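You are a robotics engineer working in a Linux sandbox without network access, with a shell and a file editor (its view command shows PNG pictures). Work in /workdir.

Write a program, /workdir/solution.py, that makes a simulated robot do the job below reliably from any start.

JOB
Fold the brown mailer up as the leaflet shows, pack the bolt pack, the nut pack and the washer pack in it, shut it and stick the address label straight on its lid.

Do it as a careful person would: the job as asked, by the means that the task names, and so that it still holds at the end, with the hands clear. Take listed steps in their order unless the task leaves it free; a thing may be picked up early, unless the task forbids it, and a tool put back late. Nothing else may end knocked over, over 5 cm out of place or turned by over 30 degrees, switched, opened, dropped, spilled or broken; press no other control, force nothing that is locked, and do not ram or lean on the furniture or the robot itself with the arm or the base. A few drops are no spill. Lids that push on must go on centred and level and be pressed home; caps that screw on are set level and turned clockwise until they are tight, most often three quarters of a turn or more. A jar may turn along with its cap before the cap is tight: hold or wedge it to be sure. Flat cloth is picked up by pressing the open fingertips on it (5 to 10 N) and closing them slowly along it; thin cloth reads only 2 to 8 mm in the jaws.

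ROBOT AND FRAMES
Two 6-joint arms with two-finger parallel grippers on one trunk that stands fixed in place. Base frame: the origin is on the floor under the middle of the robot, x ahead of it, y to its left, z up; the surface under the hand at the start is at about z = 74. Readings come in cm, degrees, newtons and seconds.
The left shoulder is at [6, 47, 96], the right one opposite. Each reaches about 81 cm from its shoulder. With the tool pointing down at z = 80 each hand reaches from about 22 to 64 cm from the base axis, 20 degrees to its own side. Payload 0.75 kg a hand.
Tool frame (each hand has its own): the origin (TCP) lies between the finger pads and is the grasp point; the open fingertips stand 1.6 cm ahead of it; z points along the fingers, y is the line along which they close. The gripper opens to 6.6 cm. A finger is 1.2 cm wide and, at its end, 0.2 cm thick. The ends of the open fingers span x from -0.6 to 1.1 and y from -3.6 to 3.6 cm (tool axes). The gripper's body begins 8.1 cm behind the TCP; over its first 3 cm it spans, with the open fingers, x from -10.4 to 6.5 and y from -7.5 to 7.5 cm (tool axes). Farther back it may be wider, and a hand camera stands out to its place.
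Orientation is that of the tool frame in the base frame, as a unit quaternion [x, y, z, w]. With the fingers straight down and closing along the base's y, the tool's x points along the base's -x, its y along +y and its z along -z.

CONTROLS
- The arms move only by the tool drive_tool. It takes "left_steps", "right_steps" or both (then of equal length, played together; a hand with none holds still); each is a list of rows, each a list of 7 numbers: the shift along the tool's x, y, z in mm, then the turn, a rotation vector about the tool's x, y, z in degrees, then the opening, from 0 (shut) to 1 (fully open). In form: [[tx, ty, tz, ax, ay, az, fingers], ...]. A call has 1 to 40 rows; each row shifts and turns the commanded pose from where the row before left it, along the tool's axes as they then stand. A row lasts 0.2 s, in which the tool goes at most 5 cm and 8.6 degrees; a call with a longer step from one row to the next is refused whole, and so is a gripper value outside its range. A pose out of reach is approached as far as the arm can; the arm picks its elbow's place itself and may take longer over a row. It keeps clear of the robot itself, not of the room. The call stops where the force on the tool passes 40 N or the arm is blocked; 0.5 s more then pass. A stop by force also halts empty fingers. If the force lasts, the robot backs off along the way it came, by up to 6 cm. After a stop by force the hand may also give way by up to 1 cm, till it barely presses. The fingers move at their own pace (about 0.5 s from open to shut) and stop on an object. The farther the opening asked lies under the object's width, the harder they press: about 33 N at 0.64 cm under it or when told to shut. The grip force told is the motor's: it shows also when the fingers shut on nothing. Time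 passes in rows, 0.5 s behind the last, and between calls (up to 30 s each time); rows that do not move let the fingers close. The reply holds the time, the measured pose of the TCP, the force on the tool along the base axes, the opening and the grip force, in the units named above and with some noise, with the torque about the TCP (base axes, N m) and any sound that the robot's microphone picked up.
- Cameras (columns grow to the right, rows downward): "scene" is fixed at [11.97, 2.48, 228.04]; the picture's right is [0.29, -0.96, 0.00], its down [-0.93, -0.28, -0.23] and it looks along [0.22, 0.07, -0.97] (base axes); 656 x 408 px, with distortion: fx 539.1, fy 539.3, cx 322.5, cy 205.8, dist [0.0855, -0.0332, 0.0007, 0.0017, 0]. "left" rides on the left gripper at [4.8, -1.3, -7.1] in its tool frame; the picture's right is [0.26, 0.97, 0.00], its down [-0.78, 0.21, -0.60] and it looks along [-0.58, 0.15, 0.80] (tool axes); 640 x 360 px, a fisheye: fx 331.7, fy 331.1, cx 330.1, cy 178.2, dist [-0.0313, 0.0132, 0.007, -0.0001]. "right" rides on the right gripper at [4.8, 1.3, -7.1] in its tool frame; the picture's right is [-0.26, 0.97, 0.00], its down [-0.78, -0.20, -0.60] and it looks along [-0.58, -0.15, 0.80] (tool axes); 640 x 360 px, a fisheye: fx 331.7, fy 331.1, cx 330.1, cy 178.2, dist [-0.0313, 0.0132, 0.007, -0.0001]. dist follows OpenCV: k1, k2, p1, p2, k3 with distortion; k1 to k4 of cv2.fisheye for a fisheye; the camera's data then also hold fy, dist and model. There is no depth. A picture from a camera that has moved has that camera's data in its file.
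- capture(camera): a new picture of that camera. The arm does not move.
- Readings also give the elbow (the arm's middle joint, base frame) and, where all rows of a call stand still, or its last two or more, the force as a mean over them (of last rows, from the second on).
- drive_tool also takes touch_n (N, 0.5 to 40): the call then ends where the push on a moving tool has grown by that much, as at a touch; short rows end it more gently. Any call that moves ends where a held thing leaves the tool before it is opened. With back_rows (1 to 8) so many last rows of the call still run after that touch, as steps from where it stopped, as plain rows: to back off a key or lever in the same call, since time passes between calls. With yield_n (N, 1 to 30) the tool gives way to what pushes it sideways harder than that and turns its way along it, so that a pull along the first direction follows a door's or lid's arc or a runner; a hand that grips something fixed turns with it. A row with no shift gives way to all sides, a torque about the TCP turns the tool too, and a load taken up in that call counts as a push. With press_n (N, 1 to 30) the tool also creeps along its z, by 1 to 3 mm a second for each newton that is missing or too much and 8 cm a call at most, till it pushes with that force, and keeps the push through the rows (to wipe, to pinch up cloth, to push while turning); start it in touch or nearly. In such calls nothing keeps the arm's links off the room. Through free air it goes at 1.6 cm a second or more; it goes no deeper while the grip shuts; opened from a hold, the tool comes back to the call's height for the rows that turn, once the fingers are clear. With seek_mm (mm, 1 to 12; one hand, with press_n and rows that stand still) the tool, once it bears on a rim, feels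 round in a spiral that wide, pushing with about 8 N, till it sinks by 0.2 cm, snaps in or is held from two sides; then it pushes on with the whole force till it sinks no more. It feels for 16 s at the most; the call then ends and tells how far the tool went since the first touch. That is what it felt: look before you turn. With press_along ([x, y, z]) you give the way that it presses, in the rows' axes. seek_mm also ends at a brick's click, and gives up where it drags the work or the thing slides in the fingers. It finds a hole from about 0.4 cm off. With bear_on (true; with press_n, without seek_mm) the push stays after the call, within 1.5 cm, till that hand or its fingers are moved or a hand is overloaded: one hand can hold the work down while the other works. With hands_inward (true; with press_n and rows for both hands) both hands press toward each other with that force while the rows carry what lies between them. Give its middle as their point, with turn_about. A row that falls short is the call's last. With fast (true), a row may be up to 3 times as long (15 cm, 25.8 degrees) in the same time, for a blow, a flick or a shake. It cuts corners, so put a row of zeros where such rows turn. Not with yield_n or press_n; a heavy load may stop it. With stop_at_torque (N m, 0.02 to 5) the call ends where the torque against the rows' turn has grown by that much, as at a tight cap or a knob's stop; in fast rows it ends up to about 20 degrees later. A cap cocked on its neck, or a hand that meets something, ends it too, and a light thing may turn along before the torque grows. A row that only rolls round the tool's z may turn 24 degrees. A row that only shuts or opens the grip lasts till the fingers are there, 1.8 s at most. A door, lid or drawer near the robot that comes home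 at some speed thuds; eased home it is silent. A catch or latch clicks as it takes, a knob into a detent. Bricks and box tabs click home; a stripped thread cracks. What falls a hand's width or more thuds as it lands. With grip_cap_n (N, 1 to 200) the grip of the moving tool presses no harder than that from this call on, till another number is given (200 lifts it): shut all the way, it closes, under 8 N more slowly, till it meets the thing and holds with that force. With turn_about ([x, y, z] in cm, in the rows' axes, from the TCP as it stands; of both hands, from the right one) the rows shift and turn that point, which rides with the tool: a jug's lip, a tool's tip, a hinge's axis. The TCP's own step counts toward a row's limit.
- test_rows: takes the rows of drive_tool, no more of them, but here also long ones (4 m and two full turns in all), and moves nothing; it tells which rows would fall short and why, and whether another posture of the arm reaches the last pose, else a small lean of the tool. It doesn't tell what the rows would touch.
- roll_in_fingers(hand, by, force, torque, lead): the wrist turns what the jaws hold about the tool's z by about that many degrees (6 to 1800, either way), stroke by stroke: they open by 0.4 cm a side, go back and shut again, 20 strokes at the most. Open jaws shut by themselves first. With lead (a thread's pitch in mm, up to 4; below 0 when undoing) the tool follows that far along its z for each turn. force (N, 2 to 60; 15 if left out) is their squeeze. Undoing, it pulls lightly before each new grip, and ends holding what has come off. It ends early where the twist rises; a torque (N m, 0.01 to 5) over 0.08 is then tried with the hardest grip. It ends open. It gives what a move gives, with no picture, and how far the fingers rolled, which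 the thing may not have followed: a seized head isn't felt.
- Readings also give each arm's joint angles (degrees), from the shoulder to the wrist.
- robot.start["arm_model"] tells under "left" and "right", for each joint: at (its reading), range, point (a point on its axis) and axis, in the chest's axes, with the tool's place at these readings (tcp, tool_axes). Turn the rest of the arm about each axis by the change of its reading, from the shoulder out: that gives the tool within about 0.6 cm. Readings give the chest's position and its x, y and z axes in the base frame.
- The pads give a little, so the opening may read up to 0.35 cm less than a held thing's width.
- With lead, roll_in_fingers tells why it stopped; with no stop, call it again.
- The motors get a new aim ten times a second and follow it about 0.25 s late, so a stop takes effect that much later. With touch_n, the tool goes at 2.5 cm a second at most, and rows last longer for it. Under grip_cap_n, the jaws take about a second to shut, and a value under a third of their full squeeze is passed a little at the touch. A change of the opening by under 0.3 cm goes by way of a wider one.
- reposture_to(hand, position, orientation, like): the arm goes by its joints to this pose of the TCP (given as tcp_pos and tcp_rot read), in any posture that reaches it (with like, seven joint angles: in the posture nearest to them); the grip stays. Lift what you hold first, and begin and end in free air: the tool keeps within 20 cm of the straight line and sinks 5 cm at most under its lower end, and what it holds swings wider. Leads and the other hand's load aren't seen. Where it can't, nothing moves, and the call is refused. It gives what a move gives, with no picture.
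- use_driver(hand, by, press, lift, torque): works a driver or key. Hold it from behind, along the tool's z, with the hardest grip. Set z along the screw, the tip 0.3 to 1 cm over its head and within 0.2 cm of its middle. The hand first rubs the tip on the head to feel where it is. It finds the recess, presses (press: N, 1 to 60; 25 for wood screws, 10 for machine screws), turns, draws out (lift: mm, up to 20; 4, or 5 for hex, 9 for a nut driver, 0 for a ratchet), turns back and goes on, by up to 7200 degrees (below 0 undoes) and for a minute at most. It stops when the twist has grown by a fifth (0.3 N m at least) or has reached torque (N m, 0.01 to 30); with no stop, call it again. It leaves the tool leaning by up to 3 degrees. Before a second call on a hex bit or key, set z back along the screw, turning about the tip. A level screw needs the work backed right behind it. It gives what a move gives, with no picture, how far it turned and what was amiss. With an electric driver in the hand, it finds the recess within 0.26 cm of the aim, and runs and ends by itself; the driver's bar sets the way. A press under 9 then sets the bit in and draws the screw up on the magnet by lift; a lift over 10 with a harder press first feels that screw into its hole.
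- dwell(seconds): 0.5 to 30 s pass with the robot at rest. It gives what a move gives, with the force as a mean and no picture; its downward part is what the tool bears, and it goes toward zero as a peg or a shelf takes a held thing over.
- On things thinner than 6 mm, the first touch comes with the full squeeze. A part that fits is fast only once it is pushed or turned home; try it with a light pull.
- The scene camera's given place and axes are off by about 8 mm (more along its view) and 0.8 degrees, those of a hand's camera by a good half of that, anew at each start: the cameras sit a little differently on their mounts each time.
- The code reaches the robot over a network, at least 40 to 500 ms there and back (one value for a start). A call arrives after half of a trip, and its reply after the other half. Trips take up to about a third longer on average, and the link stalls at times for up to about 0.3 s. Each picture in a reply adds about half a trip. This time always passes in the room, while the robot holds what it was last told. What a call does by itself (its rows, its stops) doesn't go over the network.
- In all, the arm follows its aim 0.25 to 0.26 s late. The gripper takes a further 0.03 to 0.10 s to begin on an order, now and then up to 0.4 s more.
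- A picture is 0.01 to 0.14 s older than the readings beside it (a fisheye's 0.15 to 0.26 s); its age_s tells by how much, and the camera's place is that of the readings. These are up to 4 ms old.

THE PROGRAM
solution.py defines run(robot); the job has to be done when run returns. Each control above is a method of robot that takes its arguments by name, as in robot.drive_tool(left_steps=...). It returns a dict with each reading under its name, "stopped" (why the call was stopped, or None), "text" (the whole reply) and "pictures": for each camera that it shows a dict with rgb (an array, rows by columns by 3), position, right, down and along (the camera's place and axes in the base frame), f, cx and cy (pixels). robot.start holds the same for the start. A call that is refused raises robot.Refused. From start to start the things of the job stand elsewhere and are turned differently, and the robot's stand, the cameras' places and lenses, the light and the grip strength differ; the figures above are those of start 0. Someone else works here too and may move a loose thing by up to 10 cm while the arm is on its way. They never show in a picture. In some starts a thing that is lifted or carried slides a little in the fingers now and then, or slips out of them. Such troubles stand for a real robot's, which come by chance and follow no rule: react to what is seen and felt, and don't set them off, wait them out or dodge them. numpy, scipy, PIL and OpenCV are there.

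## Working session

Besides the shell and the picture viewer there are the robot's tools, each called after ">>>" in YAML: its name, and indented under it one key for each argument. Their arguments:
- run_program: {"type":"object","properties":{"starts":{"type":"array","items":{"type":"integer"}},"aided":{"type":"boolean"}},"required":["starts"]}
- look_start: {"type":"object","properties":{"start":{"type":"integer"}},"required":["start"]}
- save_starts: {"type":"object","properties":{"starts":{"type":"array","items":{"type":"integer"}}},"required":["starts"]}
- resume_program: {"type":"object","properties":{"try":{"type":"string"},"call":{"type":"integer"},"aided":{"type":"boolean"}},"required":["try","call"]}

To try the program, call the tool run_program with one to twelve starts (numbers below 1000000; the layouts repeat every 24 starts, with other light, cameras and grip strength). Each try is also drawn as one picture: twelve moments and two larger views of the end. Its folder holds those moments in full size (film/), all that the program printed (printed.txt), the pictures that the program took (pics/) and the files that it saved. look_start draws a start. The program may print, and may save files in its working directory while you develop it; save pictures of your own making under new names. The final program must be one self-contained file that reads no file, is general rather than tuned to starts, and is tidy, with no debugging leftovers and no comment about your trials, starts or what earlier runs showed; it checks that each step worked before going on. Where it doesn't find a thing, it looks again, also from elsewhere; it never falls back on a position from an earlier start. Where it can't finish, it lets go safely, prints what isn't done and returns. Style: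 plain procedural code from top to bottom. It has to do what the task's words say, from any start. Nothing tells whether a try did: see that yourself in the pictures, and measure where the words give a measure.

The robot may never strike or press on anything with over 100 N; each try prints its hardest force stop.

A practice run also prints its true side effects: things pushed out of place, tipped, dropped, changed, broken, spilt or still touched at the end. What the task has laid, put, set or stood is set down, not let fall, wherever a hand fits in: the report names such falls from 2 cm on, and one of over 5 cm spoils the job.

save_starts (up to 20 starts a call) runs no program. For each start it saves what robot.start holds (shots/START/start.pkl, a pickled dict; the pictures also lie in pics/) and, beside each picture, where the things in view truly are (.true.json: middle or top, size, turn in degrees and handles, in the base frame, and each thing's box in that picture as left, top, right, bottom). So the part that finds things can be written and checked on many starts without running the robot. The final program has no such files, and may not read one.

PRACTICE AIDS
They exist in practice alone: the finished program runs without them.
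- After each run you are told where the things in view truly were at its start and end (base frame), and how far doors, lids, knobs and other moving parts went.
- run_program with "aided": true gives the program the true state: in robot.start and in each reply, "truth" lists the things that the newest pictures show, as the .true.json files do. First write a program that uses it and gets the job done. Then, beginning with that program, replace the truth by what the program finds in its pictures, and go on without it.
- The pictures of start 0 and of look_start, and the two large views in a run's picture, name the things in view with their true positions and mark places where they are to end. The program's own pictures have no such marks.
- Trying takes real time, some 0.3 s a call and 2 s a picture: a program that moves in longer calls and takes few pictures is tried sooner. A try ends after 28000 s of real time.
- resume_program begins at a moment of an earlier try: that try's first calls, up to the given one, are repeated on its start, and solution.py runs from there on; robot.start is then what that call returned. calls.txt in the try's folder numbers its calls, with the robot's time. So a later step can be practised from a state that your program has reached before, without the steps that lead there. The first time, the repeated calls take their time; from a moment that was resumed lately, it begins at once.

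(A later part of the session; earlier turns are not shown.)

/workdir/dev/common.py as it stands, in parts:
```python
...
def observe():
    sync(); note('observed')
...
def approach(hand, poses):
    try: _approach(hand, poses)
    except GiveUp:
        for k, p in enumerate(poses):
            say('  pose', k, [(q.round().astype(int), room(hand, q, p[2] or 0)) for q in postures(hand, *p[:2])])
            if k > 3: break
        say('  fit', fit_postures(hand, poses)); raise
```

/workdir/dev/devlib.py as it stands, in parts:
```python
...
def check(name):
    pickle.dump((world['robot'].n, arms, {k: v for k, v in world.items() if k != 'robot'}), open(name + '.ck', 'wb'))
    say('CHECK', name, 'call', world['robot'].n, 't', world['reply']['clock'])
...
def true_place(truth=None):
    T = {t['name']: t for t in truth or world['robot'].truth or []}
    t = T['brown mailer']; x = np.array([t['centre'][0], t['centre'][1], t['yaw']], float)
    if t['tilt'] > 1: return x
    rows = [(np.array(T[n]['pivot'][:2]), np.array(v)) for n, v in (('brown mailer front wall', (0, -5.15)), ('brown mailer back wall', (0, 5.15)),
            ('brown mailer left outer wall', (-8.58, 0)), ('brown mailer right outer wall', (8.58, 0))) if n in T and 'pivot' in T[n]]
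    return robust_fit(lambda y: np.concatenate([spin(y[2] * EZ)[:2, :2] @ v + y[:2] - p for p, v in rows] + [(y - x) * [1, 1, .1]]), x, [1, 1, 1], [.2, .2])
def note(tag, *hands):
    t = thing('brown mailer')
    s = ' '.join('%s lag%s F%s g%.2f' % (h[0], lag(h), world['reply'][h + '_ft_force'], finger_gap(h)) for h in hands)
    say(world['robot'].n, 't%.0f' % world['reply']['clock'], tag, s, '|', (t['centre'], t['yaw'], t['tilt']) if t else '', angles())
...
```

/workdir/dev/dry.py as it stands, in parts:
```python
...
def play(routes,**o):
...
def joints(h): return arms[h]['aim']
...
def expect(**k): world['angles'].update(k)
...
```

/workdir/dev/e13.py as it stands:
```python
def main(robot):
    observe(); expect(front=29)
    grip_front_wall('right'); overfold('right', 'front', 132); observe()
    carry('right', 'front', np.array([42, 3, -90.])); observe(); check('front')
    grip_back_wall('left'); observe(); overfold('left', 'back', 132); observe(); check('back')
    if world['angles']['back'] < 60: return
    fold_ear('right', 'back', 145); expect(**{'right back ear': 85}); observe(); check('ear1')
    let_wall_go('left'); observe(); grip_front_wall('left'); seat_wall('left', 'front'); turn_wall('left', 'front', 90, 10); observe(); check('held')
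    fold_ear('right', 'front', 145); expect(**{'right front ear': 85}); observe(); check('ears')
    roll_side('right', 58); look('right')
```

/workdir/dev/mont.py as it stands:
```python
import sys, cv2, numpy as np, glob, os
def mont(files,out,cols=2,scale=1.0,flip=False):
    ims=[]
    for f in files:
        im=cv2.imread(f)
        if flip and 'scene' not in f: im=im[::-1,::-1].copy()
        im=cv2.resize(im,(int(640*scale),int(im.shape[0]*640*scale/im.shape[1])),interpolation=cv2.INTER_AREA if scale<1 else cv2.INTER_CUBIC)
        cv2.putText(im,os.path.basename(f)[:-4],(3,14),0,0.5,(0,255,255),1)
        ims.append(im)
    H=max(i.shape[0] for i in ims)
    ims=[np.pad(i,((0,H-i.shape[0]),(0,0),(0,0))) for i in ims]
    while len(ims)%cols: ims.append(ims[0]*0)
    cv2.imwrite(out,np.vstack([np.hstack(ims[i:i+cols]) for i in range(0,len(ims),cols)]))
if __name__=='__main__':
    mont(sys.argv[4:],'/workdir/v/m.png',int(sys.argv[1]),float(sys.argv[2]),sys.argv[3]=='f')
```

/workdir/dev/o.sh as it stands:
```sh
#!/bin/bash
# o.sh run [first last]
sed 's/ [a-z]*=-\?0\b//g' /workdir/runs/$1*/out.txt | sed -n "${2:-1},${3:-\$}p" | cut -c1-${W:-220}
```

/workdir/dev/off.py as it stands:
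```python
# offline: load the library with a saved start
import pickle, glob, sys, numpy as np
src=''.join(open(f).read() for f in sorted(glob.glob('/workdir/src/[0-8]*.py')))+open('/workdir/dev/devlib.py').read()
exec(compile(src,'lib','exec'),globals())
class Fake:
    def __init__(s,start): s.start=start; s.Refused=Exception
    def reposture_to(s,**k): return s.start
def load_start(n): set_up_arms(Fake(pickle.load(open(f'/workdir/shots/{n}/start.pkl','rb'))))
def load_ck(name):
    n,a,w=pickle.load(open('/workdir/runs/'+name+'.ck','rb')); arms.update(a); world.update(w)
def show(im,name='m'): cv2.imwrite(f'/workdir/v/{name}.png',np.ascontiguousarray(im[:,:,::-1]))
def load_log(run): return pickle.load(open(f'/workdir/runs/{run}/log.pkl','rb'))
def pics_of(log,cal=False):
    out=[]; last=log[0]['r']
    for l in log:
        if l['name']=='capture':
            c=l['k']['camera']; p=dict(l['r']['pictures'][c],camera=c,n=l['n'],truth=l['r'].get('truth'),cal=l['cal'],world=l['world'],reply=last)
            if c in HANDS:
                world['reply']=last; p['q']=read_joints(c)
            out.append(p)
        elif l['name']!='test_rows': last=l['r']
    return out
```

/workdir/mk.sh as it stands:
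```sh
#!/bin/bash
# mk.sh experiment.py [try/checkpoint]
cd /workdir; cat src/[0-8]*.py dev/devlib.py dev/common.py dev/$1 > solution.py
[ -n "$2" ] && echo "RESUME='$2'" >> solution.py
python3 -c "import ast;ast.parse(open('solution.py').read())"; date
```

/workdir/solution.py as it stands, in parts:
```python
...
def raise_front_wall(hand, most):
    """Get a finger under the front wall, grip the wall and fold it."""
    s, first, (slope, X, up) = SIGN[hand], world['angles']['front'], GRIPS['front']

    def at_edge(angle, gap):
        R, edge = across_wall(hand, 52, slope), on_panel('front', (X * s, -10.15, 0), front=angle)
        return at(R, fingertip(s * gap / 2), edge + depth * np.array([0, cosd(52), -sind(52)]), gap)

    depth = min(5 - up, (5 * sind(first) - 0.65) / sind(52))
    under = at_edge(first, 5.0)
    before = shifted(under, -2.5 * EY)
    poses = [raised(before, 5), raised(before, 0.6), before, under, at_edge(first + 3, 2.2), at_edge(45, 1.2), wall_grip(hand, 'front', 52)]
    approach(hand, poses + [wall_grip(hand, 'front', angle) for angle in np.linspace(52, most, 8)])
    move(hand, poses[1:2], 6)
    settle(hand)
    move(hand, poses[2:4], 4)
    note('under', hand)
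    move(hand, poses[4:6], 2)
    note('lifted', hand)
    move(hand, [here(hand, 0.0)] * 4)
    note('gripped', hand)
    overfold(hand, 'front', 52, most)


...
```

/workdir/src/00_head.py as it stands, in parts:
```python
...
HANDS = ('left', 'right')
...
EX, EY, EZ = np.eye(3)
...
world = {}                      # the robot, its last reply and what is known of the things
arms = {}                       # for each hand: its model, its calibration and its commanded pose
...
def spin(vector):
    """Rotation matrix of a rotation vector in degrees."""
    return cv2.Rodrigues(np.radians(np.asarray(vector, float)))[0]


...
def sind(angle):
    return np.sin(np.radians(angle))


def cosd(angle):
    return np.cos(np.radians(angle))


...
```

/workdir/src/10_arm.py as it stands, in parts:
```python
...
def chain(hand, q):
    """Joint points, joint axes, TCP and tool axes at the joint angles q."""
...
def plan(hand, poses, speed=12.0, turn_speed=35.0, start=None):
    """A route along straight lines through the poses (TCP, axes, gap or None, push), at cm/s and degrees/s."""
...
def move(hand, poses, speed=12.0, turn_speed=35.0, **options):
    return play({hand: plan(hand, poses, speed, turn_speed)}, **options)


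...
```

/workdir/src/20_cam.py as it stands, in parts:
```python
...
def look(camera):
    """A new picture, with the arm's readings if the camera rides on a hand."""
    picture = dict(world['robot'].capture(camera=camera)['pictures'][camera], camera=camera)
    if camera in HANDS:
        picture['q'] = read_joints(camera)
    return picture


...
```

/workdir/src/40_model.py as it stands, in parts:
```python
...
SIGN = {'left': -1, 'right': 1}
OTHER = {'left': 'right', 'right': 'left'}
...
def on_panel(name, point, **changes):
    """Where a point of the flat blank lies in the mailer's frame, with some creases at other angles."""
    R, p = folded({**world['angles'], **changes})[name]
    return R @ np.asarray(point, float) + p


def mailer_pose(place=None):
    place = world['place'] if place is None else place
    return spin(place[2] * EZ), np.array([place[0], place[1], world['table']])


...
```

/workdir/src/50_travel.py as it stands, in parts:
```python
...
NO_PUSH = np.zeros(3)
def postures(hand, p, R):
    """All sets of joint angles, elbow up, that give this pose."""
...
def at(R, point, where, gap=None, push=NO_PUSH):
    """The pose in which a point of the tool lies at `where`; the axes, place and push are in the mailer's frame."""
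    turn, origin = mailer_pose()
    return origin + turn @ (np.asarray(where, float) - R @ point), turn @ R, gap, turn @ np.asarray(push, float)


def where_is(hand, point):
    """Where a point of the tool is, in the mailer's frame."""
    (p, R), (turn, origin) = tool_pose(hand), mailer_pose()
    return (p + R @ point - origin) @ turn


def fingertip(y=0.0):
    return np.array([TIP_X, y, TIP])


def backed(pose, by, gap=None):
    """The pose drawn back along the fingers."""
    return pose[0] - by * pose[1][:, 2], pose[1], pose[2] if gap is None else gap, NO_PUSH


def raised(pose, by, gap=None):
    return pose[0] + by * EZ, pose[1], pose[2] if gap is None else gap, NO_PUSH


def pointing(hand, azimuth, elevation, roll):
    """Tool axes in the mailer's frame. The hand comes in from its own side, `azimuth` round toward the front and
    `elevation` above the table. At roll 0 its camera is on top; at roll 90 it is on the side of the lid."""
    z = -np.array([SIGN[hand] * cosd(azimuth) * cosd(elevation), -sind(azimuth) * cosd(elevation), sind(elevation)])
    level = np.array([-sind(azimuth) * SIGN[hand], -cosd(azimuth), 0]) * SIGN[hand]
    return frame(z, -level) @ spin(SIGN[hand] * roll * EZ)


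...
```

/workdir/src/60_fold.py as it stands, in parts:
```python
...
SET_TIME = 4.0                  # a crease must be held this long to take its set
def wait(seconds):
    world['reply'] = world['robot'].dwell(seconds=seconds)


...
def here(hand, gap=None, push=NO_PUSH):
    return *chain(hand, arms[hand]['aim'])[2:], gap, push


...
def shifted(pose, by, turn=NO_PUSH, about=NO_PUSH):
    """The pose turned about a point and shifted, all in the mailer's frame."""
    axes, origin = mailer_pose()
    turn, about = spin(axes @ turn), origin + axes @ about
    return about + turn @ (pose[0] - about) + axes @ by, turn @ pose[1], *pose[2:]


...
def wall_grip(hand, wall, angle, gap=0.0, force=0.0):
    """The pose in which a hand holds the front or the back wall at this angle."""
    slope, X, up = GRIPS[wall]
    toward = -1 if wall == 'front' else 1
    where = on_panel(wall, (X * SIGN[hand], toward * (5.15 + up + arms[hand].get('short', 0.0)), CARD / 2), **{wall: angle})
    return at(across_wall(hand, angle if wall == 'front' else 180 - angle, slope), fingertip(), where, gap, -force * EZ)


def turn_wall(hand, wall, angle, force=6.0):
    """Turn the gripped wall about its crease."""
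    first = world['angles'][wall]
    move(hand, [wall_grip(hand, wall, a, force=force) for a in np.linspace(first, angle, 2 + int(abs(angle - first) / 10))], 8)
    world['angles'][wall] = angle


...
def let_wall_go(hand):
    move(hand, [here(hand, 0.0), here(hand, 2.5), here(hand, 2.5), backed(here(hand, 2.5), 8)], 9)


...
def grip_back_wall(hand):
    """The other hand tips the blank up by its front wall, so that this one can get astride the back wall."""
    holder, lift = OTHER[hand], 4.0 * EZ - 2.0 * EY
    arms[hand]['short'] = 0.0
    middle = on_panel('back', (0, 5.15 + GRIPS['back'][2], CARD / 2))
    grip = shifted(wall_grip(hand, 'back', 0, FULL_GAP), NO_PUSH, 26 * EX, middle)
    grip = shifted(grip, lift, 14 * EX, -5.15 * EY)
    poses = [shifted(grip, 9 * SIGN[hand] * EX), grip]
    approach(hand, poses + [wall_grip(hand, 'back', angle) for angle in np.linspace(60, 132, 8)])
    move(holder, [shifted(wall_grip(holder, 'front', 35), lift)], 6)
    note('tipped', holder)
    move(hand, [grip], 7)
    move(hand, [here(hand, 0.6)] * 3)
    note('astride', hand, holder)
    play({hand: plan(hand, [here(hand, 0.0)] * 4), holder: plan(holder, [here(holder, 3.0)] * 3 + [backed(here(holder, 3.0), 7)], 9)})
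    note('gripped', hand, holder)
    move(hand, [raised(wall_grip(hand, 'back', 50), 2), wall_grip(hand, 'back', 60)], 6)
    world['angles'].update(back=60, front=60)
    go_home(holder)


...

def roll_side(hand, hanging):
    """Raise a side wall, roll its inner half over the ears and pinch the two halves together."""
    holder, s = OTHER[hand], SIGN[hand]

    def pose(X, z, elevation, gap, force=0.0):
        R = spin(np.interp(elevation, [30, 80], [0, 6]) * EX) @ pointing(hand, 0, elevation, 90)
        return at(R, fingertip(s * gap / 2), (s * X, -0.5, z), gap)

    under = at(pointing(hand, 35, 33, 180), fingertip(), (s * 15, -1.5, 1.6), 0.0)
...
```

```bash
cd /workdir && cat > /tmp/t.py <<'E'
exec(open('/workdir/dev/opt.py').read())
world['place']=np.array([42,3,-90.])
print(arms['right']['limits'])
for hand in HANDS:
  s=SIGN[hand]
  for roll,lean in ((90,6),(-90,16),(90,-5)):
    print(hand,roll)
    for X,z,el,gap in ((13.8,5.2,30,0),(10.6,3.8,30,5.2),(8.9,3.8,45,5.2),(8.85,3.6,65,4.9),(8.85,2.6,85,3.4),(8.75,1.5,90,.9)):
        R = spin(np.interp(el, [30, 80], [0, lean]) * EX) @ pointing(hand, 0, el, roll)
        p=at(R, fingertip(np.sign(roll)*s * gap / 2), (s * X, -0.5, z), gap)
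        print(el,[q.round().astype(int) for q in postures(hand,*p[:2])])
E
python3 /tmp/t.py
```

```text
[[-175.  175.]
 [-104.   70.]
 [   2.  178.]
 [-175.  175.]
 [-105.  126.]
 [-175.  175.]]
left 90
30 [array([ 18,  37, 115,  90,  55, 123]), array([ 18,  37, 115, -90, -55, -57])]
30 [array([ 24,  37, 111,  93,  52, 127]), array([ 24,  37, 111, -87, -52, -52])]
45 [array([ 32,  33, 106,  75,  38, 150]), array([  32,   33,  106, -105,  -38,  -30])]
65 [array([  40,   33,   98,   31,   33, -165]), array([  40,   33,   98, -149,  -33,   15])]
85 [array([  47,   39,   86,   -1,   47, -133])]
90 [array([  47,   41,   84,   -6,   50, -129])]
left -90
30 [array([ 18,  37, 114,  89,  56, -56]), array([ 18,  37, 114, -91, -56, 124])]
30 [array([ 24,  37, 110,  92,  52, -52]), array([ 24,  37, 110, -88, -52, 128])]
45 [array([ 32,  33, 107,  78,  35, -35]), array([  32,   33,  107, -102,  -35,  145])]
65 [array([ 42,  31, 102,  29,  24,  15]), array([  42,   31,  102, -151,  -24, -165])]
85 [array([ 50,  37,  93, -15,  37,  59]), array([  50,   37,   93,  165,  -37, -121])]
90 [array([ 50,  39,  91, -19,  41,  63]), array([  50,   39,   91,  161,  -41, -117])]
left 90
30 [array([ 18,  37, 115,  90,  55, 123]), array([ 18,  37, 115, -90, -55, -57])]
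30 [array([ 24,  37, 111,  93,  52, 127]), array([ 24,  37, 111, -87, -52, -52])]
45 [array([ 31,  34, 104,  71,  40, 155]), array([  31,   34,  104, -109,  -40,  -25])]
65 [array([  38,   36,   92,   32,   43, -164]), array([  38,   36,   92, -148,  -43,   16])]
85 [array([  43,   44,   76,    8,   60, -141]), array([  43,   44,   76, -172,  -60,   39])]
90 [array([  44,   46,   75,    4,   63, -138])]
right 90
30 [array([ 26,  39, 109,  95,  51, 127]), array([ 26,  39, 109, -85, -51, -53])]
30 [array([ 32,  40, 104,  96,  48, 133]), array([ 32,  40, 104, -84, -48, -47])]
45 [array([ 38,  38,  97,  72,  35, 160]), array([  38,   38,   97, -108,  -35,  -20])]
65 [array([  45,   39,   86,   25,   36, -153]), array([  45,   39,   86, -155,  -36,   27])]
85 [array([  51,   47,   71,   -2,   55, -128])]
90 [array([  52,   49,   68,   -6,   59, -126])]
right -90
30 [array([ 26,  39, 108,  94,  51, -52]), array([ 26,  39, 108, -86, -51, 128])]
30 [array([ 32,  40, 103,  95,  48, -47]), array([ 32,  40, 103, -85, -48, 133])]
45 [array([ 39,  37,  98,  74,  32, -24]), array([  39,   37,   98, -106,  -32,  156])]
65 [array([47, 37, 90, 20, 28, 29]), array([  47,   37,   90, -160,  -28, -151])]
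85 [array([ 54,  44,  78, -14,  45,  62]), array([  54,   44,   78,  166,  -45, -118])]
90 [array([ 54,  46,  76, -17,  50,  65]), array([  54,   46,   76,  163,  -50, -115])]
right 90
30 [array([ 26,  39, 109,  95,  51, 127]), array([ 26,  39, 109, -85, -51, -53])]
30 [array([ 32,  40, 104,  96,  48, 133]), array([ 32,  40, 104, -84, -48, -47])]
45 [array([ 38,  39,  95,  69,  38, 164]), array([  38,   39,   95, -111,  -38,  -16])]
65 [array([  43,   42,   80,   29,   46, -154]), array([  43,   42,   80, -151,  -46,   26])]
85 [array([  48,   53,   59,    8,   68, -135]), array([  48,   53,   59, -172,  -68,   45])]
90 [array([  48,   55,   57,    4,   71, -133])]
```

```bash
cd /workdir && python3 - <<'E'
s=open('src/60_fold.py').read()
a=s.index("def roll_side")
new='''def raise_side(hand, hanging):
    """The other hand lifts the mailer by its front wall; this one reaches under a side and pushes it upright."""
    holder, s, name = OTHER[hand], SIGN[hand], hand + ' outer'
    R = pointing(hand, 60, 33, 180)

    def pose(angle, clear=0.0, force=0.0):
        return at(R, fingertip(), on_panel(name, (s * 13.0, -2.8, -0.4 - clear), **{name: angle}), 0.0,
                  force * np.array([-s * sind(angle), 0, cosd(angle)]))

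    under = at(R, fingertip(), (s * 14.0, -3.0, 1.4), 0.0)
    outside = shifted(under, -4.5 * EY)
    arc = [pose(angle, force=2) for angle in (35, 50, 65, 80, 94)]
    approach(hand, [raised(outside, 5), outside, under] + arc)
    move(hand, [outside], 8)
    turn_wall(holder, 'front', hanging, 0.0)
    move(holder, [raised(wall_grip(holder, 'front', hanging), 4.5)], 6)
    note('lifted', holder)
    move(hand, [under], 6)
    play({hand: plan(hand, arc[:1], 3), holder: plan(holder, [wall_grip(holder, 'front', hanging)], 5)})
    turn_wall(holder, 'front', 92, 10)
    note('lowered', holder, hand)
    move(hand, arc[1:], 5)
    wait(SET_TIME)
    note('raised', hand)
    move(hand, [pose(70), pose(50), pose(45, 0.5), backed(pose(45, 0.5), 8)], 8)


def roll_side(hand):
    """Hold a side wall up with one finger, roll its inner half over the ears with the other and pinch the two together."""
    s = SIGN[hand]

    def pose(X, z, elevation, gap):
        R = spin(np.interp(elevation, [30, 80], [0, 16]) * EX) @ pointing(hand, 0, elevation, -90)
        return at(R, fingertip(-s * gap / 2), (s * X, -0.5, z), gap)

    first = pose(*np.abs(on_panel(hand + ' outer', (13.6 * s, 0, -1.3))[::2]), 32, 0.0)
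    steps = [pose(11.4, 4.1, 32, 1.5), pose(9.6, 3.9, 33, 5.2), pose(8.9, 3.8, 45, 5.2), pose(8.85, 3.6, 65, 4.9),
             pose(8.85, 3.1, 75, 4.3), pose(8.85, 2.6, 85, 3.4), pose(8.8, 1.8, 90, 2.0), pose(8.75, 1.5, 90, 0.9)]
    approach(hand, [backed(first, 8), first] + steps)
    move(hand, [first], 7)
    for step in steps:
        move(hand, [step], 4, 20)
        note('roll', hand)
    move(hand, [(*steps[-1][:2], 0.0, NO_PUSH)] * 5)
    note('pinched', hand, OTHER[hand])
    check('pinched_' + hand)
    move(hand, [pose(9.6, 1.5, 90, 2.6)] * 2 + [pose(9.6, 9, 90, 2.6)], 6)
    note('free', hand)
'''
open('src/60_fold.py','w').write(s[:a]+new)
s=open('dev/e13.py').read()
s=s.replace("    roll_side('right', 58); look('right')","    raise_side('right', 58); expect(**{'right outer': 50}); observe(); check('side')\n    roll_side('right'); look('right')").replace('[42, 3, -90.]','[42, 4, -90.]')
open('dev/e13.py','w').write(s)
E
python3 dev/dry.py e13.py 41 {} roll_side raise_side | tail -24; ./mk.sh e13.py 024_start20/pinched
```

```text
r fold_ear fold_ear 12 [  32   25  115   78   35 -118] q4min 30 right wing 0.6
r swing_to raise_side 10 [ 65  27 130  49 -40 -21] q4min 2 
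r raise_side raise_side 4 [ 65  37 128  43 -45 -13] q4min 40 TRUNK 0.7
l turn_wall raise_side 11 [ 49  36 124 -23 -36 -31] q4min 29 front -0.9 left front ear 0.3
l raise_side raise_side 4 [ 49  27 126 -27 -30 -25] q4min 29 front -0.0
r raise_side raise_side 4 [ 58  38 123  37 -41 -13] q4min 41 TRUNK 1.2
r raise_side raise_side 3 [ 59  38 120  41 -39 -17] q4min 38 
l raise_side raise_side 5 [ 49  36 124 -23 -36 -31] q4min 31 front -0.1
l turn_wall raise_side 11 [ 38  37 108 -91 -37  52] q4min 29 front -0.8 left front ear 0.3
r raise_side raise_side 8 [ 62  36 114  52 -34 -28] q4min 34 
r raise_side raise_side 9 [ 66  24 134  48 -41 -19] q4min 34 
r swing_to roll_side 13 [ 20  33 114  87  53 -51] q4min 1 
r roll_side roll_side 6 [ 29  43 105  95  48 -52] q4min 47 
r roll_side roll_side 4 [ 31  41 103  94  46 -48] q4min 46 right inner -0.9
r roll_side roll_side 4 [ 35  41 100  92  43 -41] q4min 43 right inner -0.4 right top 0.4
r roll_side roll_side 4 [ 40  38  96  73  32 -22] q4min 31 right inner -1.1 right top 0.2
r roll_side roll_side 6 [48 38 88 18 29 31] q4min 26 right inner -0.9 right top 0.5
r roll_side roll_side 3 [52 41 83 -3 36 52] q4min 30 
r roll_side roll_side 3 [ 55  45  75 -14  47  62] q4min 39 
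r roll_side roll_side 2 [ 55  48  71 -17  52  65] q4min 49 
r roll_side roll_side 1 [ 55  48  73 -17  51  65] q4min 51 right front ear 0.6
r roll_side roll_side 5 [ 55  48  73 -17  51  65] q4min 51 right front ear 0.2
r roll_side roll_side 9 [ 55  41  71 -15  60  62] q4min 51 right top 0.7 right outer 0.7
time 125.0
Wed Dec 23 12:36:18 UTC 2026
```

>>> resume_program:
  try: "024_start20"
  call: 45
  aided: true

```text
start 20: the program ran to its end; ended at 118 s after 15 calls; force stops 0; side effects: sp box front is still touched; sp box back is still touched; sp box left dust is still touched; picture: runs/025_start20/film.png
truly, at the start (base frame, cm): brown mailer middle [40.9, -0.7, 74.1], turned -88.0 degrees; bolt pack middle [57.6, 14.9, 75.0], turned 19.0 degrees; brown mailer inside top [41.3, -0.7, 74.3], turned -88.0 degrees; nut pack middle [45.2, 23.0, 74.9], turned 88.0 degrees; washer pack middle [64.6, 41.4, 74.9], turned 117.0 degrees; address label middle [50.4, -29.4, 81.5], turned -93.0 degrees; brown mailer right front ear middle [33.7, -11.4, 74.1], turned to -0.0 degrees (shut 90.0, open 0.0); brown mailer front wall middle [33.3, -0.9, 74.1], turned to 0.0 degrees (shut 90.0, open 0.0); brown mailer left front ear middle [33.1, 9.5, 74.1], turned to -0.0 degrees (shut 90.0, open 0.0); brown mailer right outer wall middle [41.2, -11.8, 74.1], turned to -0.0 degrees (shut 90.0, open 0.0); brown mailer left inner wall middle [40.4, 16.0, 74.1], turned to 0.0 degrees (shut 90.0, open 0.0); brown mailer left wall top middle [40.5, 13.2, 74.1], turned to -0.0 degrees (shut 90.0, open 0.0); brown mailer right wall top middle [41.3, -14.6, 74.1], turned to -0.0 degrees (shut 90.0, open 0.0); brown mailer left outer wall middle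 [40.6, 10.4, 74.1], turned to -0.0 degrees (shut 90.0, open 0.0); brown mailer right inner wall middle [41.3, -17.4, 74.1], turned to 0.0 degrees (shut 90.0, open 0.0); brown mailer right back ear middle [48.7, -11.0, 74.1], turned to 0.0 degrees (shut 90.0, open 0.0)
truly, at the end (base frame, cm): brown mailer middle [40.2, 3.5, 79.3], turned -91.0 degrees; bolt pack middle [57.3, 17.7, 75.0], turned 3.0 degrees; brown mailer inside top [40.5, 3.5, 79.5], turned -91.0 degrees; nut pack middle [45.4, 25.5, 74.9], turned 84.0 degrees; washer pack middle [64.6, 41.4, 74.9], turned 117.0 degrees; address label middle [50.4, -29.4, 81.5], turned -93.0 degrees; brown mailer left back ear middle [47.5, 13.8, 81.6], turned to 0.7 degrees (shut 90.0, open 0.0); brown mailer front wall middle [33.2, 3.6, 79.6], turned to 49.7 degrees (shut 90.0, open 0.0); brown mailer left lid wing middle [54.0, 12.5, 85.6], turned to 4.3 degrees (shut 90.0, open 0.0); brown mailer right front ear middle [33.1, -6.8, 79.5], turned to -0.1 degrees (shut 90.0, open 0.0); brown mailer back wall middle [47.4, 3.4, 81.7], turned to 16.5 degrees (shut 90.0, open 0.0); brown mailer left outer wall middle [40.4, 14.6, 79.2], turned to -0.3 degrees (shut 90.0, open 0.0); brown mailer lid middle [53.8, 3.3, 85.5], turned to 2.0 degrees (shut 90.0, open 0.0); brown mailer left wall top middle [40.5, 17.4, 79.2], turned to -0.1 degrees (shut 90.0, open 0.0); brown mailer right outer wall middle [40.0, -7.6, 79.3], turned to 0.5 degrees (shut 90.0, open 0.0); brown mailer left inner wall middle [40.5, 20.2, 79.2], turned to -0.1 degrees (shut 90.0, open 0.0)
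truly, parts that move: brown mailer right front ear turns from 90 (shut) to 0 (open) degrees: -0 at the start, -0.1 to -0 on the way, -0.1 at the end; brown mailer front wall turns from 90 (shut) to 0 (open) degrees: 0 at the start, 0 to 132 on the way, 49.7 at the end; brown mailer left front ear turns from 90 (shut) to 0 (open) degrees: -0 at the start, -0.2 to -0 on the way, -0.2 at the end; brown mailer right outer wall turns from 90 (shut) to 0 (open) degrees: -0 at the start, -0 to 0.9 on the way, 0.5 at the end; brown mailer left inner wall turns from 90 (shut) to 0 (open) degrees: 0 at the start, -0.1 to 0 on the way, -0.1 at the end; brown mailer left wall top turns from 90 (shut) to 0 (open) degrees: -0 at the start, -0.1 to -0 on the way, -0.1 at the end; brown mailer right wall top turns from 90 (shut) to 0 (open) degrees: -0 at the start, -0 to -0 on the way, -0 at the end; brown mailer left outer wall turns from 90 (shut) to 0 (open) degrees: -0 at the start, -0.3 to 0.9 on the way, -0.3 at the end
.py", line 1018, in f
    if r.get('stopped') and not world.get('tolerate'): world['reply'] = r; note('STOP', *HANDS); raise GiveUp('force stop')
                                                                                                 ^^^^^^^^^^^^^^^^^^^^^^^^^^
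<run_path>.GiveUp: force stop
```

```bash
cd /workdir && dev/o.sh 025
```

```text
45 t76 observed  | ([42.0, 0.0, 74.2], -89.0, 0) fw=29 low=1 row=1
51 t90 gripped r lag[-0.26  0.22  0.17] F[-1.8, -0.9, -6.2] g0.43 | ([42.4, 0.2, 74.3], -89.0, 1) fw=43 bw=1 low=1 row=1
52 t92 seat r lag[-0.3  -0.13  0.01] F[-5.8, -2.5, 6.7] g0.24 | ([42.2, 0.0, 74.2], -88.0, 0) fw=83
54 t100 set r lag[-0.14 -0.24 -0.07] F[-7.6, -3.7, 7.6] g0.22 | ([42.2, 0.0, 74.1], -88.0, 0) fw=132 lbe=1
55 t103 back r lag[-0.03 -0.2  -0.02] F[5.3, 5.0, -1.7] g0.19 | ([42.3, 0.0, 74.1], -88.0, 0) fw=82
55 t103 observed  | ([42.3, 0.0, 74.1], -88.0, 0) fw=82
56 t105 observed  | ([41.9, 3.7, 74.4], -91.0, 1) fw=81 bw=1 rbe=1
CHECK front call 56 t 104.9
58 t114 tipped r lag[-0.08 -0.05  0.28] F[1.5, 1.3, 2.9] g0.19 | ([40.0, 3.9, 79.4], -90.0, 11) fw=47 lbe=1 row=1
   >> 60 ['stopped in row 3 (left hand): the held thing left the tool; the commanded pose is now the measured one']
60 t118 STOP l lag[-0.03 -0.29  0.5 ] F[-0.1, -0.2, 0.1] g0.54 r lag[ 0.12 -0.34 -0.  ] F[0.7, -0.3, -1.0] g0.19 | ([40.2, 3.5, 79.3], -91.0, 13) fw=50 bw=16 l=2 lbe=1 llw=4
Traceback (most recent call last):
  File "solution.py", line 1052, in run
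    try: main(px)
         ~~~~^^^^
  File "solution.py", line 1126, in main
    grip_back_wall('left'); observe(); overfold('left', 'back', 132); observe(); check('back')
    ~~~~~~~~~~~~~~^^^^^^^^
  File "solution.py", line 922, in grip_back_wall
    move(hand, [here(hand, 0.6)] * 3)
    ~~~~^^^^^^^^^^^^^^^^^^^^^^^^^^^^^
  File "solution.py", line 252, in move
    return play({hand: plan(hand, poses, speed, turn_speed)}, **options)
  File "solution.py", line 208, in play
    world['reply'] = world['robot'].drive_tool(**steps, **options)
                     ~~~~~~~~~~~~~~~~~~~~~~~~~^^^^^^^^^^^^^^^^^^^^
  File "solution.py", line 1018, in f
    if r.get('stopped') and not world.get('tolerate'): world['reply'] = r; note('STOP', *HANDS); raise GiveUp('force stop')
                                                                                                 ^^^^^^^^^^^^^^^^^^^^^^^^^^
<run_path>.GiveUp: force stop
```

```bash
cd /workdir && python3 - <<'E'
s=open('src/60_fold.py').read()
s=s.replace("""    move(hand, [here(hand, 0.6)] * 3)
    note('astride', hand, holder)
    play({hand: plan(hand, [here(hand, 0.0)] * 4), holder: plan(holder, [here(holder, 3.0)] * 3 + [backed(here(holder, 3.0), 7)], 9)})
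""","""    move(hand, [here(hand, 0.0)] * 4)
    note('astride', hand, holder)
    let_wall_go(holder)
""").replace("14 * EX, -5.15 * EY","12 * EX, -5.15 * EY").replace("NO_PUSH, 26 * EX","NO_PUSH, 28 * EX")
s=s.replace("[here(hand, 0.0), here(hand, 2.5), here(hand, 2.5), backed","[here(hand, 2.5)] * 3 + [backed")
open('src/60_fold.py','w').write(s)
s=open('dev/e13.py').read().split('\n')
open('dev/e14.py','w').write('\n'.join([s[0]]+s[4:]))
E
./mk.sh e14.py 025_start20/front
```

```text
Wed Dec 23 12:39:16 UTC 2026
```

>>> resume_program:
  try: "025_start20"
  call: 56
  aided: true

```text
start 20: the program ran to its end; ended at 199 s after 36 calls; force stops 1, the hardest at 42 N; side effects: sp box front is still touched; picture: runs/026_start20/film.png
truly, at the start (base frame, cm): brown mailer middle [40.9, -0.7, 74.1], turned -88.0 degrees; bolt pack middle [57.6, 14.9, 75.0], turned 19.0 degrees; brown mailer inside top [41.3, -0.7, 74.3], turned -88.0 degrees; nut pack middle [45.2, 23.0, 74.9], turned 88.0 degrees; washer pack middle [64.6, 41.4, 74.9], turned 117.0 degrees; address label middle [50.4, -29.4, 81.5], turned -93.0 degrees; brown mailer right front ear middle [33.7, -11.4, 74.1], turned to -0.0 degrees (shut 90.0, open 0.0); brown mailer front wall middle [33.3, -0.9, 74.1], turned to 0.0 degrees (shut 90.0, open 0.0); brown mailer left front ear middle [33.1, 9.5, 74.1], turned to -0.0 degrees (shut 90.0, open 0.0); brown mailer right outer wall middle [41.2, -11.8, 74.1], turned to -0.0 degrees (shut 90.0, open 0.0); brown mailer left inner wall middle [40.4, 16.0, 74.1], turned to 0.0 degrees (shut 90.0, open 0.0); brown mailer left wall top middle [40.5, 13.2, 74.1], turned to -0.0 degrees (shut 90.0, open 0.0); brown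 mailer right wall top middle [41.3, -14.6, 74.1], turned to -0.0 degrees (shut 90.0, open 0.0); brown mailer left outer wall middle [40.6, 10.4, 74.1], turned to -0.0 degrees (shut 90.0, open 0.0); brown mailer right inner wall middle [41.3, -17.4, 74.1], turned to 0.0 degrees (shut 90.0, open 0.0); brown mailer right back ear middle [48.7, -11.0, 74.1], turned to 0.0 degrees (shut 90.0, open 0.0)
truly, at the end (base frame, cm): brown mailer middle [43.1, 5.0, 74.1], turned -89.0 degrees; bolt pack middle [57.3, 17.7, 75.0], turned 3.0 degrees; brown mailer inside top [43.5, 5.0, 74.3], turned -89.0 degrees; nut pack middle [45.7, 26.9, 74.9], turned 86.0 degrees; washer pack middle [64.6, 41.4, 74.9], turned 117.0 degrees; address label middle [50.4, -29.4, 81.5], turned -93.0 degrees; brown mailer front wall middle [37.8, 4.9, 76.6], turned to 88.0 degrees (shut 90.0, open 0.0); brown mailer right inner wall middle [43.3, -11.7, 74.2], turned to 0.2 degrees (shut 90.0, open 0.0); brown mailer right wall top middle [43.3, -8.9, 74.2], turned to 0.0 degrees (shut 90.0, open 0.0); brown mailer left front ear middle [37.6, 15.4, 76.5], turned to -1.2 degrees (shut 90.0, open 0.0); brown mailer right outer wall middle [43.2, -6.1, 74.2], turned to 0.0 degrees (shut 90.0, open 0.0); brown mailer right front ear middle [40.2, -3.4, 76.6], turned to 87.3 degrees (shut 90.0, open 0.0); brown mailer left outer wall middle [42.9, 16.1, 74.2], turned to 0.3 degrees (shut 90.0, open 0.0); brown mailer back wall middle [49.0, 5.1, 76.5], turned to 71.8 degrees (shut 90.0, open 0.0); brown mailer right back ear middle [47.7, -4.9, 76.8], turned to 40.3 degrees (shut 90.0, open 0.0); brown mailer left wall top middle [42.8, 18.9, 74.2], turned to -0.1 degrees (shut 90.0, open 0.0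)
truly, parts that move: brown mailer right front ear turns from 90 (shut) to 0 (open) degrees: -0 at the start, -0.1 to 151 on the way, 87.3 at the end; brown mailer front wall turns from 90 (shut) to 0 (open) degrees: 0 at the start, 0 to 132 on the way, 88 at the end; brown mailer left front ear turns from 90 (shut) to 0 (open) degrees: -0 at the start, -11.4 to -0 on the way, -1.2 at the end; brown mailer right outer wall turns from 90 (shut) to 0 (open) degrees: -0 at the start, -0 to 0.9 on the way, 0 at the end; brown mailer left inner wall turns from 90 (shut) to 0 (open) degrees: 0 at the start, -0.1 to 0.1 on the way, 0.1 at the end; brown mailer left wall top turns from 90 (shut) to 0 (open) degrees: -0 at the start, -0.1 to -0 on the way, -0.1 at the end; brown mailer right wall top turns from 90 (shut) to 0 (open) degrees: -0 at the start, -0 to -0 on the way, 0 at the end; brown mailer left outer wall turns from 90 (shut) to 0 (open) degrees: -0 at the start, -0.3 to 0.9 on the way, 0.3 at the end
.py", line 1018, in f
    if r.get('stopped') and not world.get('tolerate'): world['reply'] = r; note('STOP', *HANDS); raise GiveUp('force stop')
                                                                                                 ^^^^^^^^^^^^^^^^^^^^^^^^^^
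<run_path>.GiveUp: force stop
```

```bash
cd /workdir && dev/o.sh 026
```

```text
58 t115 tipped r lag[-0.11  0.02  0.26] F[2.1, 0.7, 2.5] g0.19 | ([39.9, 4.0, 79.6], -90.0, 13) fw=50 lbe=1
60 t118 astride l lag[-0.16 -0.43  0.46] F[-11.6, 3.1, 5.4] g0.27 r lag[ 0.1  -0.33  0.02] F[1.3, 1.3, 0.0] g0.19 | ([40.2, 3.6, 78.8], -91.0, 8) fw=45 bw=28 l=1 lbe=1
61 t121 gripped l lag[-0.1  -0.37  0.34] F[-10.2, 4.0, 3.9] g0.19 r lag[ 1.17  1.36 -0.4 ] F[4.4, 5.6, -7.1] g2.51 | ([41.1, 3.6, 76.8], -90.0, 29) fw=68 bw=11 l=1 lbe=1 low=1
63 t128 observed  | ([42.3, 3.8, 74.2], -90.0, 1) fw=68 bw=58 l=1 lbe=1 low=1
64 t131 seat l lag[-0.33 -0.25  0.25] F[5.5, -4.1, 3.4] g0.22 | ([42.4, 3.9, 74.2], -89.0, 0) fw=68 bw=84 l=1 lbe=1 low=1
66 t138 set l lag[-0.1  -0.    0.01] F[1.3, 0.1, 10.1] g0.19 | ([42.3, 4.1, 74.1], -91.0, 0) fw=64 bw=133 l=1 lfe=-11
67 t141 back l lag[-0.24 -0.15 -0.08] F[-9.0, 3.8, 10.9] g0.19 | ([42.5, 3.9, 74.2], -90.0, 0) fw=64 bw=82 l=1 lfe=-1
67 t141 observed  | ([42.5, 3.9, 74.2], -90.0, 0) fw=64 bw=82 l=1 lfe=-1
CHECK back call 67 t 141.2
74 t158 right back ear r lag[ 3.47 -1.57  0.16] F[-3.1, -12.9, 5.4] g0.00 | ([43.5, 4.8, 74.2], -88.0, 0) bw=82 l=1 rbe=73 rlw=1
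75 t160 observed  | ([42.9, 4.8, 74.2], -92.0, 0) bw=82 l=1 rbe=40 rlw=1
CHECK ear1 call 75 t 160.5
76 t163 observed  | ([42.7, 4.9, 74.1], -90.0, 0) rbe=40 rlw=1
80 t175 gripped l lag[-0.01 -0.21  0.24] F[1.5, -1.1, 5.3] g0.19 | ([42.9, 4.9, 74.2], -91.0, 0) fw=63 bw=73 lfe=-1 rbe=40 rlw=1
81 t177 seat l lag[-0.22 -0.35  0.15] F[-4.6, 2.6, 8.5] g0.19 | ([43.0, 4.9, 74.1], -90.0, 0) fw=83 bw=72 lfe=-1 rbe=40 rlw=1
82 t178 observed  | ([42.9, 5.0, 74.1], -90.0, 0) fw=88 bw=72 lfe=-1 rbe=40 rlw=1
CHECK held call 82 t 177.7
89 t192 right front ear r lag[0.16 1.69 0.74] F[-5.4, -5.0, 3.4] g0.00 | ([43.0, 5.0, 74.1], -90.0, 0) fw=89 bw=72 lfe=-1 rfe=151 rbe=40 rlw=1
90 t195 observed  | ([43.0, 5.0, 74.1], -90.0, 0) fw=89 bw=72 lfe=-1 rfe=87 rbe=40 rlw=1
CHECK ears call 90 t 194.6
   >> 92 ['stopped in row 4 (right hand): the force on the tool passed its limit at 42 N (the readings are from after the stop); the commanded pose is now the measured one']
92 t199 STOP l lag[-0.22 -0.23 -0.01] F[-0.7, 0.9, 0.5] g0.19 r lag[ 3.03 -2.05 -0.71] F[-0.6, -1.4, -0.4] g0.00 | ([43.1, 5.0, 74.1], -89.0, 0) fw=88 bw=72 lfe=-1 rfe=87 rbe=40
Traceback (most recent call last):
  File "solution.py", line 1052, in run
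    try: main(px)
         ~~~~^^^^
  File "solution.py", line 1128, in main
    raise_side('right', 58); expect(**{'right outer': 50}); observe(); check('side')
    ~~~~~~~~~~^^^^^^^^^^^^^
  File "solution.py", line 966, in raise_side
    move(hand, [outside], 8)
    ~~~~^^^^^^^^^^^^^^^^^^^^
  File "solution.py", line 252, in move
    return play({hand: plan(hand, poses, speed, turn_speed)}, **options)
  File "solution.py", line 208, in play
    world['reply'] = world['robot'].drive_tool(**steps, **options)
                     ~~~~~~~~~~~~~~~~~~~~~~~~~^^^^^^^^^^^^^^^^^^^^
  File "solution.py", line 1018, in f
    if r.get('stopped') and not world.get('tolerate'): world['reply'] = r; note('STOP', *HANDS); raise GiveUp('force stop')
                                                                                                 ^^^^^^^^^^^^^^^^^^^^^^^^^^
<run_path>.GiveUp: force stop
```

```bash
cd /workdir && ls runs/026_start20/film && python3 dev/mont.py 2 1.0 n runs/026_start20/film/0[67]* runs/026_start20/film/1[01]* && cat > /tmp/t.py <<'E'
exec(open('/workdir/dev/off.py').read())
load_ck('026_start20/ears')
L=load_log('026_start20')
for l in L:
    if l['n'] in (68,69,70,71,72,73,74,91,92):
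        r=l['r']; world['reply']=r
        print(l['n'],l['name'],r['clock'],r['right_joint angles'],(l['aim']['right']-arms['right']['offsets']).round(1),r['right_tcp_pos'],r['right_ft_force'],r['right_elbow'])
        if l['n'] in (74,92): print(chain('right',joints('right'))[0]); print(r['text'][-600:])
for t in L[-1]['r']['truth']:
    if 'feeder' in t['name']: print(t)
E
python3 /tmp/t.py
```

```text
00_74s.png
01_81s.png
02_95s.png
03_103s.png
04_113s.png
05_128s.png
06_138s.png
07_157s.png
08_168s.png
09_177s.png
10_199s.png
11_199s.png
68 drive_tool 145.4 [20.4, 52.0, 0.0, 70.3, 61.0, 63.6, -111.5] [  19.5   48.8   76.3   62.3   63.2 -115. ] [52.64, -12.97, 81.72] [-10.8, -4.2, 3.5] [31.61, -37.49, 109.78]
69 drive_tool 147.0 [26.0, 60.0, 0.0, 63.1, 63.3, 59.2, -110.2] [  25.4   56.3   70.5   65.3   58.1 -114.1] [51.8, -7.6, 77.37] [-10.8, -5.2, 5.0] [32.01, -34.32, 105.8]
70 drive_tool 148.0 [26.0, 58.8, 0.0, 65.5, 65.2, 58.0, -111.9] [  25.4   56.3   70.5   65.3   58.1 -114.1] [51.62, -7.62, 77.69] [13.1, 7.3, -6.2] [31.81, -34.41, 106.41]
71 drive_tool 149.0 [25.5, 58.3, 0.0, 65.8, 65.2, 57.7, -112.7] [  25.4   56.3   70.5   65.3   58.1 -114.1] [52.02, -7.99, 78.04] [8.4, 5.4, -6.2] [31.89, -34.6, 106.71]
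72 drive_tool 149.9 [25.5, 58.3, 0.0, 65.8, 65.2, 58.0, -112.9] [  25.4   56.3   70.5   65.3   58.1 -114.1] [51.97, -8.01, 78.09] [9.6, 5.1, -6.4] [31.87, -34.69, 106.7]
73 drive_tool 152.9 [38.5, 45.4, 0.0, 92.8, 114.9, 19.4, -131.1] [  41.5   44.3   95.9  118.    21.2 -133.9] [49.32, -4.8, 78.27] [-5.5, -11.2, 6.2] [25.99, -31.1, 112.8]
74 dwell 157.5 [38.6, 45.5, 0.0, 92.6, 115.2, 19.1, -131.2] [  41.5   44.3   95.9  118.    21.2 -133.9] [49.4, -4.75, 78.26] [-3.1, -12.9, 5.4] [26.0, -31.0, 112.81]
[[  5.99 -46.99  91.19]
 [  5.99 -46.99  96.  ]
 [ 25.96 -30.8  112.56]
 [ 36.38 -22.35  97.73]
 [ 41.59 -18.12  90.31]
 [ 45.65 -10.96  83.83]]
.02]
left_finger_gap: 0.19
left_gripper_force: 24.8
left_joint angles: [20.6, 49.9, 0.0, 84.8, -102.8, -52.8, 62.6]
left_elbow: [31.1, 37.6, 110.8]
right_tcp_pos: [49.4, -4.75, 78.26]
right_tcp_rot: [-0.458, 0.772, 0.22, 0.383]
right_ft_force: [-3.1, -12.9, 5.4]
right_mean force: [-3.91, -10.89, 6.02]
right_moment: [-0.05, -0.05, -0.17]
right_finger_gap: 0.0
right_gripper_force: 19.3
right_joint angles: [38.6, 45.5, 0.0, 92.6, 115.2, 19.1, -131.2]
right_elbow: [26.0, -31.0, 112.81]
chest position: [-0.02, -0.0, 96.0]
chest axes: [[1.0, 0.0, 0.0002], [0.0, 1.0, 0.0001], [-0.0002, -0.0001, 1.0]]
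91 drive_tool 196.7 [47.2, 28.7, 0.0, 117.1, 56.4, 0.4, -62.5] [ 62.9  28.  126.8  50.  -36.7 -23.4] [38.23, -11.97, 78.02] [1.0, -0.8, 0.8] [19.3, -32.59, 119.38]
92 drive_tool 199.1 [47.3, 32.2, 0.0, 119.5, 0.2, -8.2, -5.5] [ 62.9  37.6 124.7  43.6 -41.9 -15.1] [37.97, -12.35, 75.72] [-0.6, -1.4, -0.4] [20.31, -31.49, 118.19]
[[  5.99 -46.99  91.19]
 [  5.99 -46.99  96.  ]
 [ 20.27 -31.28 118.02]
 [ 26.69 -24.21 100.44]
 [ 29.91 -20.68  91.65]
 [ 34.18 -15.94  83.34]]
, 0.292]
right_ft_force: [-0.6, -1.4, -0.4]
right_moment: [0.11, -0.05, -0.03]
right_finger_gap: 0.0
right_gripper_force: 0.1
right_joint angles: [47.3, 32.2, 0.0, 119.5, 0.2, -8.2, -5.5]
right_elbow: [20.31, -31.49, 118.19]
right joints allow a turn about the tool's z of: [180.0, -170.0]
chest position: [-0.0, 0.01, 96.0]
chest axes: [[1.0, 0.0001, 0.0001], [-0.0001, 1.0, 0.0], [-0.0001, 0.0, 1.0]]
stops so far: 1, the hardest at 42 N
stopped in row 4 (right hand): the force on the tool passed its limit at 42 N (the readings are from after the stop); the commanded pose is now the measured one
```

View /workdir/v/m.png

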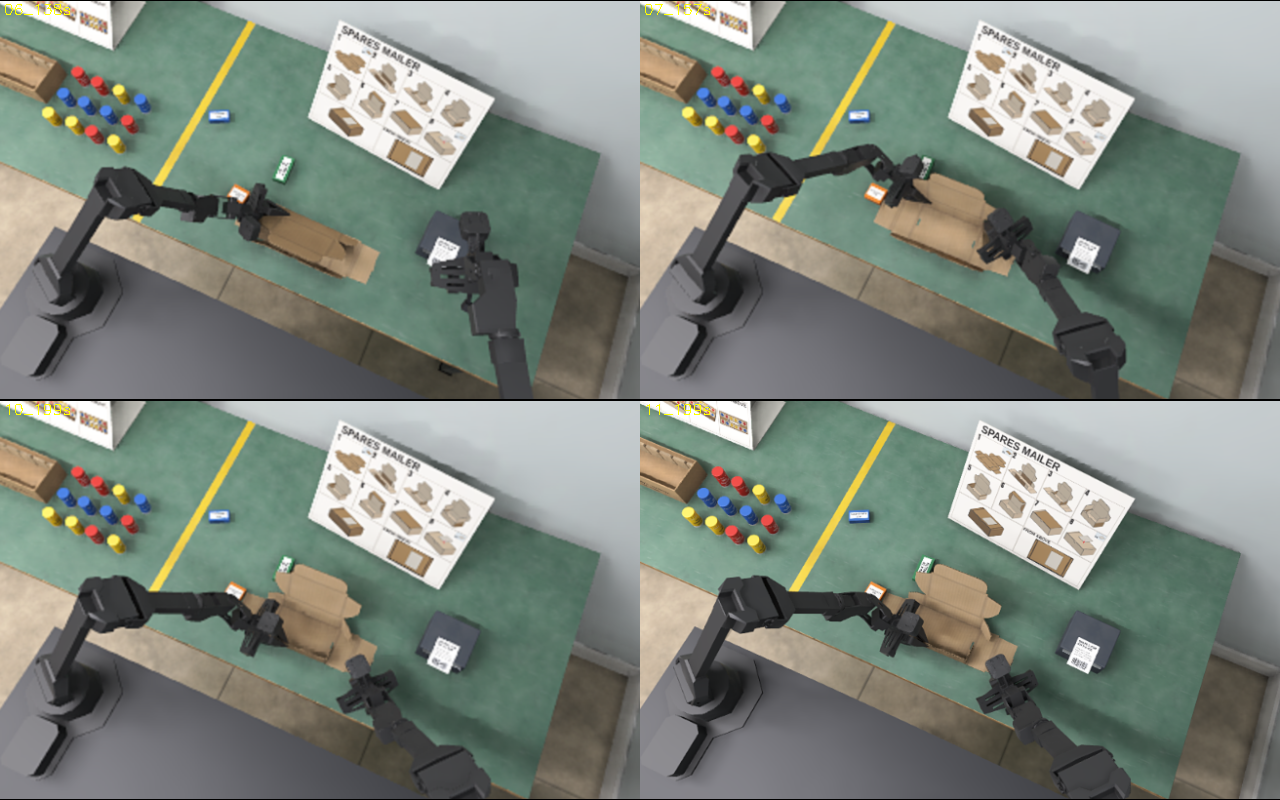

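```bash
cd /workdir && cat > /tmp/t.py <<'E'
exec(open('/workdir/dev/off.py').read())
load_ck('026_start20/ears')
L=load_log('026_start20')
print(world['frame'])
for l in L:
    if l['n'] in (69,70,71,72,73,74,85,86,87,88,89):
        r=l['r']; world['reply']=r; world['place']=true_place(r['truth'])+world['frame']
        p,R=chain('right',l['aim']['right'])[2:]; T,o=mailer_pose()
        print(l['n'],where_is('right',fingertip()),(p+R@fingertip()-o)@T, world['place'])
    if l['n'] in (91,):
        print(l['r']['text'][-500:]); print(np.array(l['k']['right_steps']).round(1))
E
python3 /tmp/t.py; grep -c reposture runs/026_start20/calls.txt; head -5 runs/015_start20/calls.txt | cut -c1-200
```

```text
[ 0.64  0.12 -0.  ]
69 [10.34  8.45  1.68] [11.57  7.07  2.06] [ 43.18   4.1  -89.84]
70 [10.33  8.29  2.01] [11.57  7.07  2.06] [ 43.18   4.1  -89.84]
71 [10.7   8.71  2.37] [11.57  7.07  2.06] [ 43.18   4.1  -89.84]
72 [10.72  8.66  2.42] [11.57  7.07  2.06] [ 43.18   4.1  -89.84]
73 [8.5  5.49 2.74] [6.72 2.07 2.58] [ 44.08   4.86 -88.15]
74 [8.48 5.56 2.74] [6.75 2.04 2.58] [ 44.11   4.88 -88.18]
85 [10.85 -5.73  2.37] [11.53 -6.91  2.24] [ 43.52   5.1  -90.  ]
86 [10.6  -5.98  2.5 ] [11.53 -6.91  2.24] [ 43.52   5.1  -90.  ]
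87 [10.53 -6.07  2.57] [11.53 -6.91  2.24] [ 43.52   5.1  -90.  ]
88 [ 4.22 -2.87  3.15] [ 5.89 -3.01  2.38] [ 43.58   5.12 -89.87]
89 [ 4.17 -2.89  3.15] [ 5.89 -3.03  2.38] [ 43.6    5.12 -89.87]
t_moment: [0.01, 0.1, 0.13]
right_finger_gap: 0.0
right_gripper_force: 19.6
right_joint angles: [47.2, 28.7, 0.0, 117.1, 56.4, 0.4, -62.5]
right_elbow: [19.3, -32.59, 119.38]
right hand out of reach, approached as far as the arm can: row 7 (row 7: the arm can't take that pose from this posture; short by 0.3 cm and 5.0 degrees)
right joints allow a turn about the tool's z of: [350.0, -340.0]
chest position: [-0.02, 0.01, 96.0]
chest axes: [[1.0, 0.0, 0.0002], [0.0, 1.0, 0.0], [-0.0002, 0.0, 1.0]]
[[17.8  9.5 15.1  2.4  5.3  5.3  0. ]
 [16.   5.7 11.7  3.4  4.4  4.9  0. ]
 [10.2  3.5  7.1  4.2  2.9  4.3  0. ]
 [ 7.9  2.5  5.1  4.6  1.7  4.   0. ]
 [ 5.5  2.   2.9  4.7  0.5  3.7  0. ]
 [ 3.1  1.9  0.8  4.6 -0.8  3.6  0. ]
 [ 0.6  2.4 -1.4  4.1 -2.   3.5  0. ]
 [-1.7  3.3 -3.4  3.5 -3.1  3.5  0. ]
 [-3.7  4.7 -5.4  2.6 -4.   3.5  0. ]
 [-5.5  6.4 -7.3  1.5 -4.7  3.7  0. ]
 [-6.9  8.6 -9.   0.3 -5.2  3.9  0. ]
 [-0.   0.   0.  -0.   0.   0.   0. ]]
2
1 0.8 s reposture_to
2 1.6 s reposture_to
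3 3.4 s drive_tool
4 5.8 s drive_tool
5 9.2 s drive_tool
```

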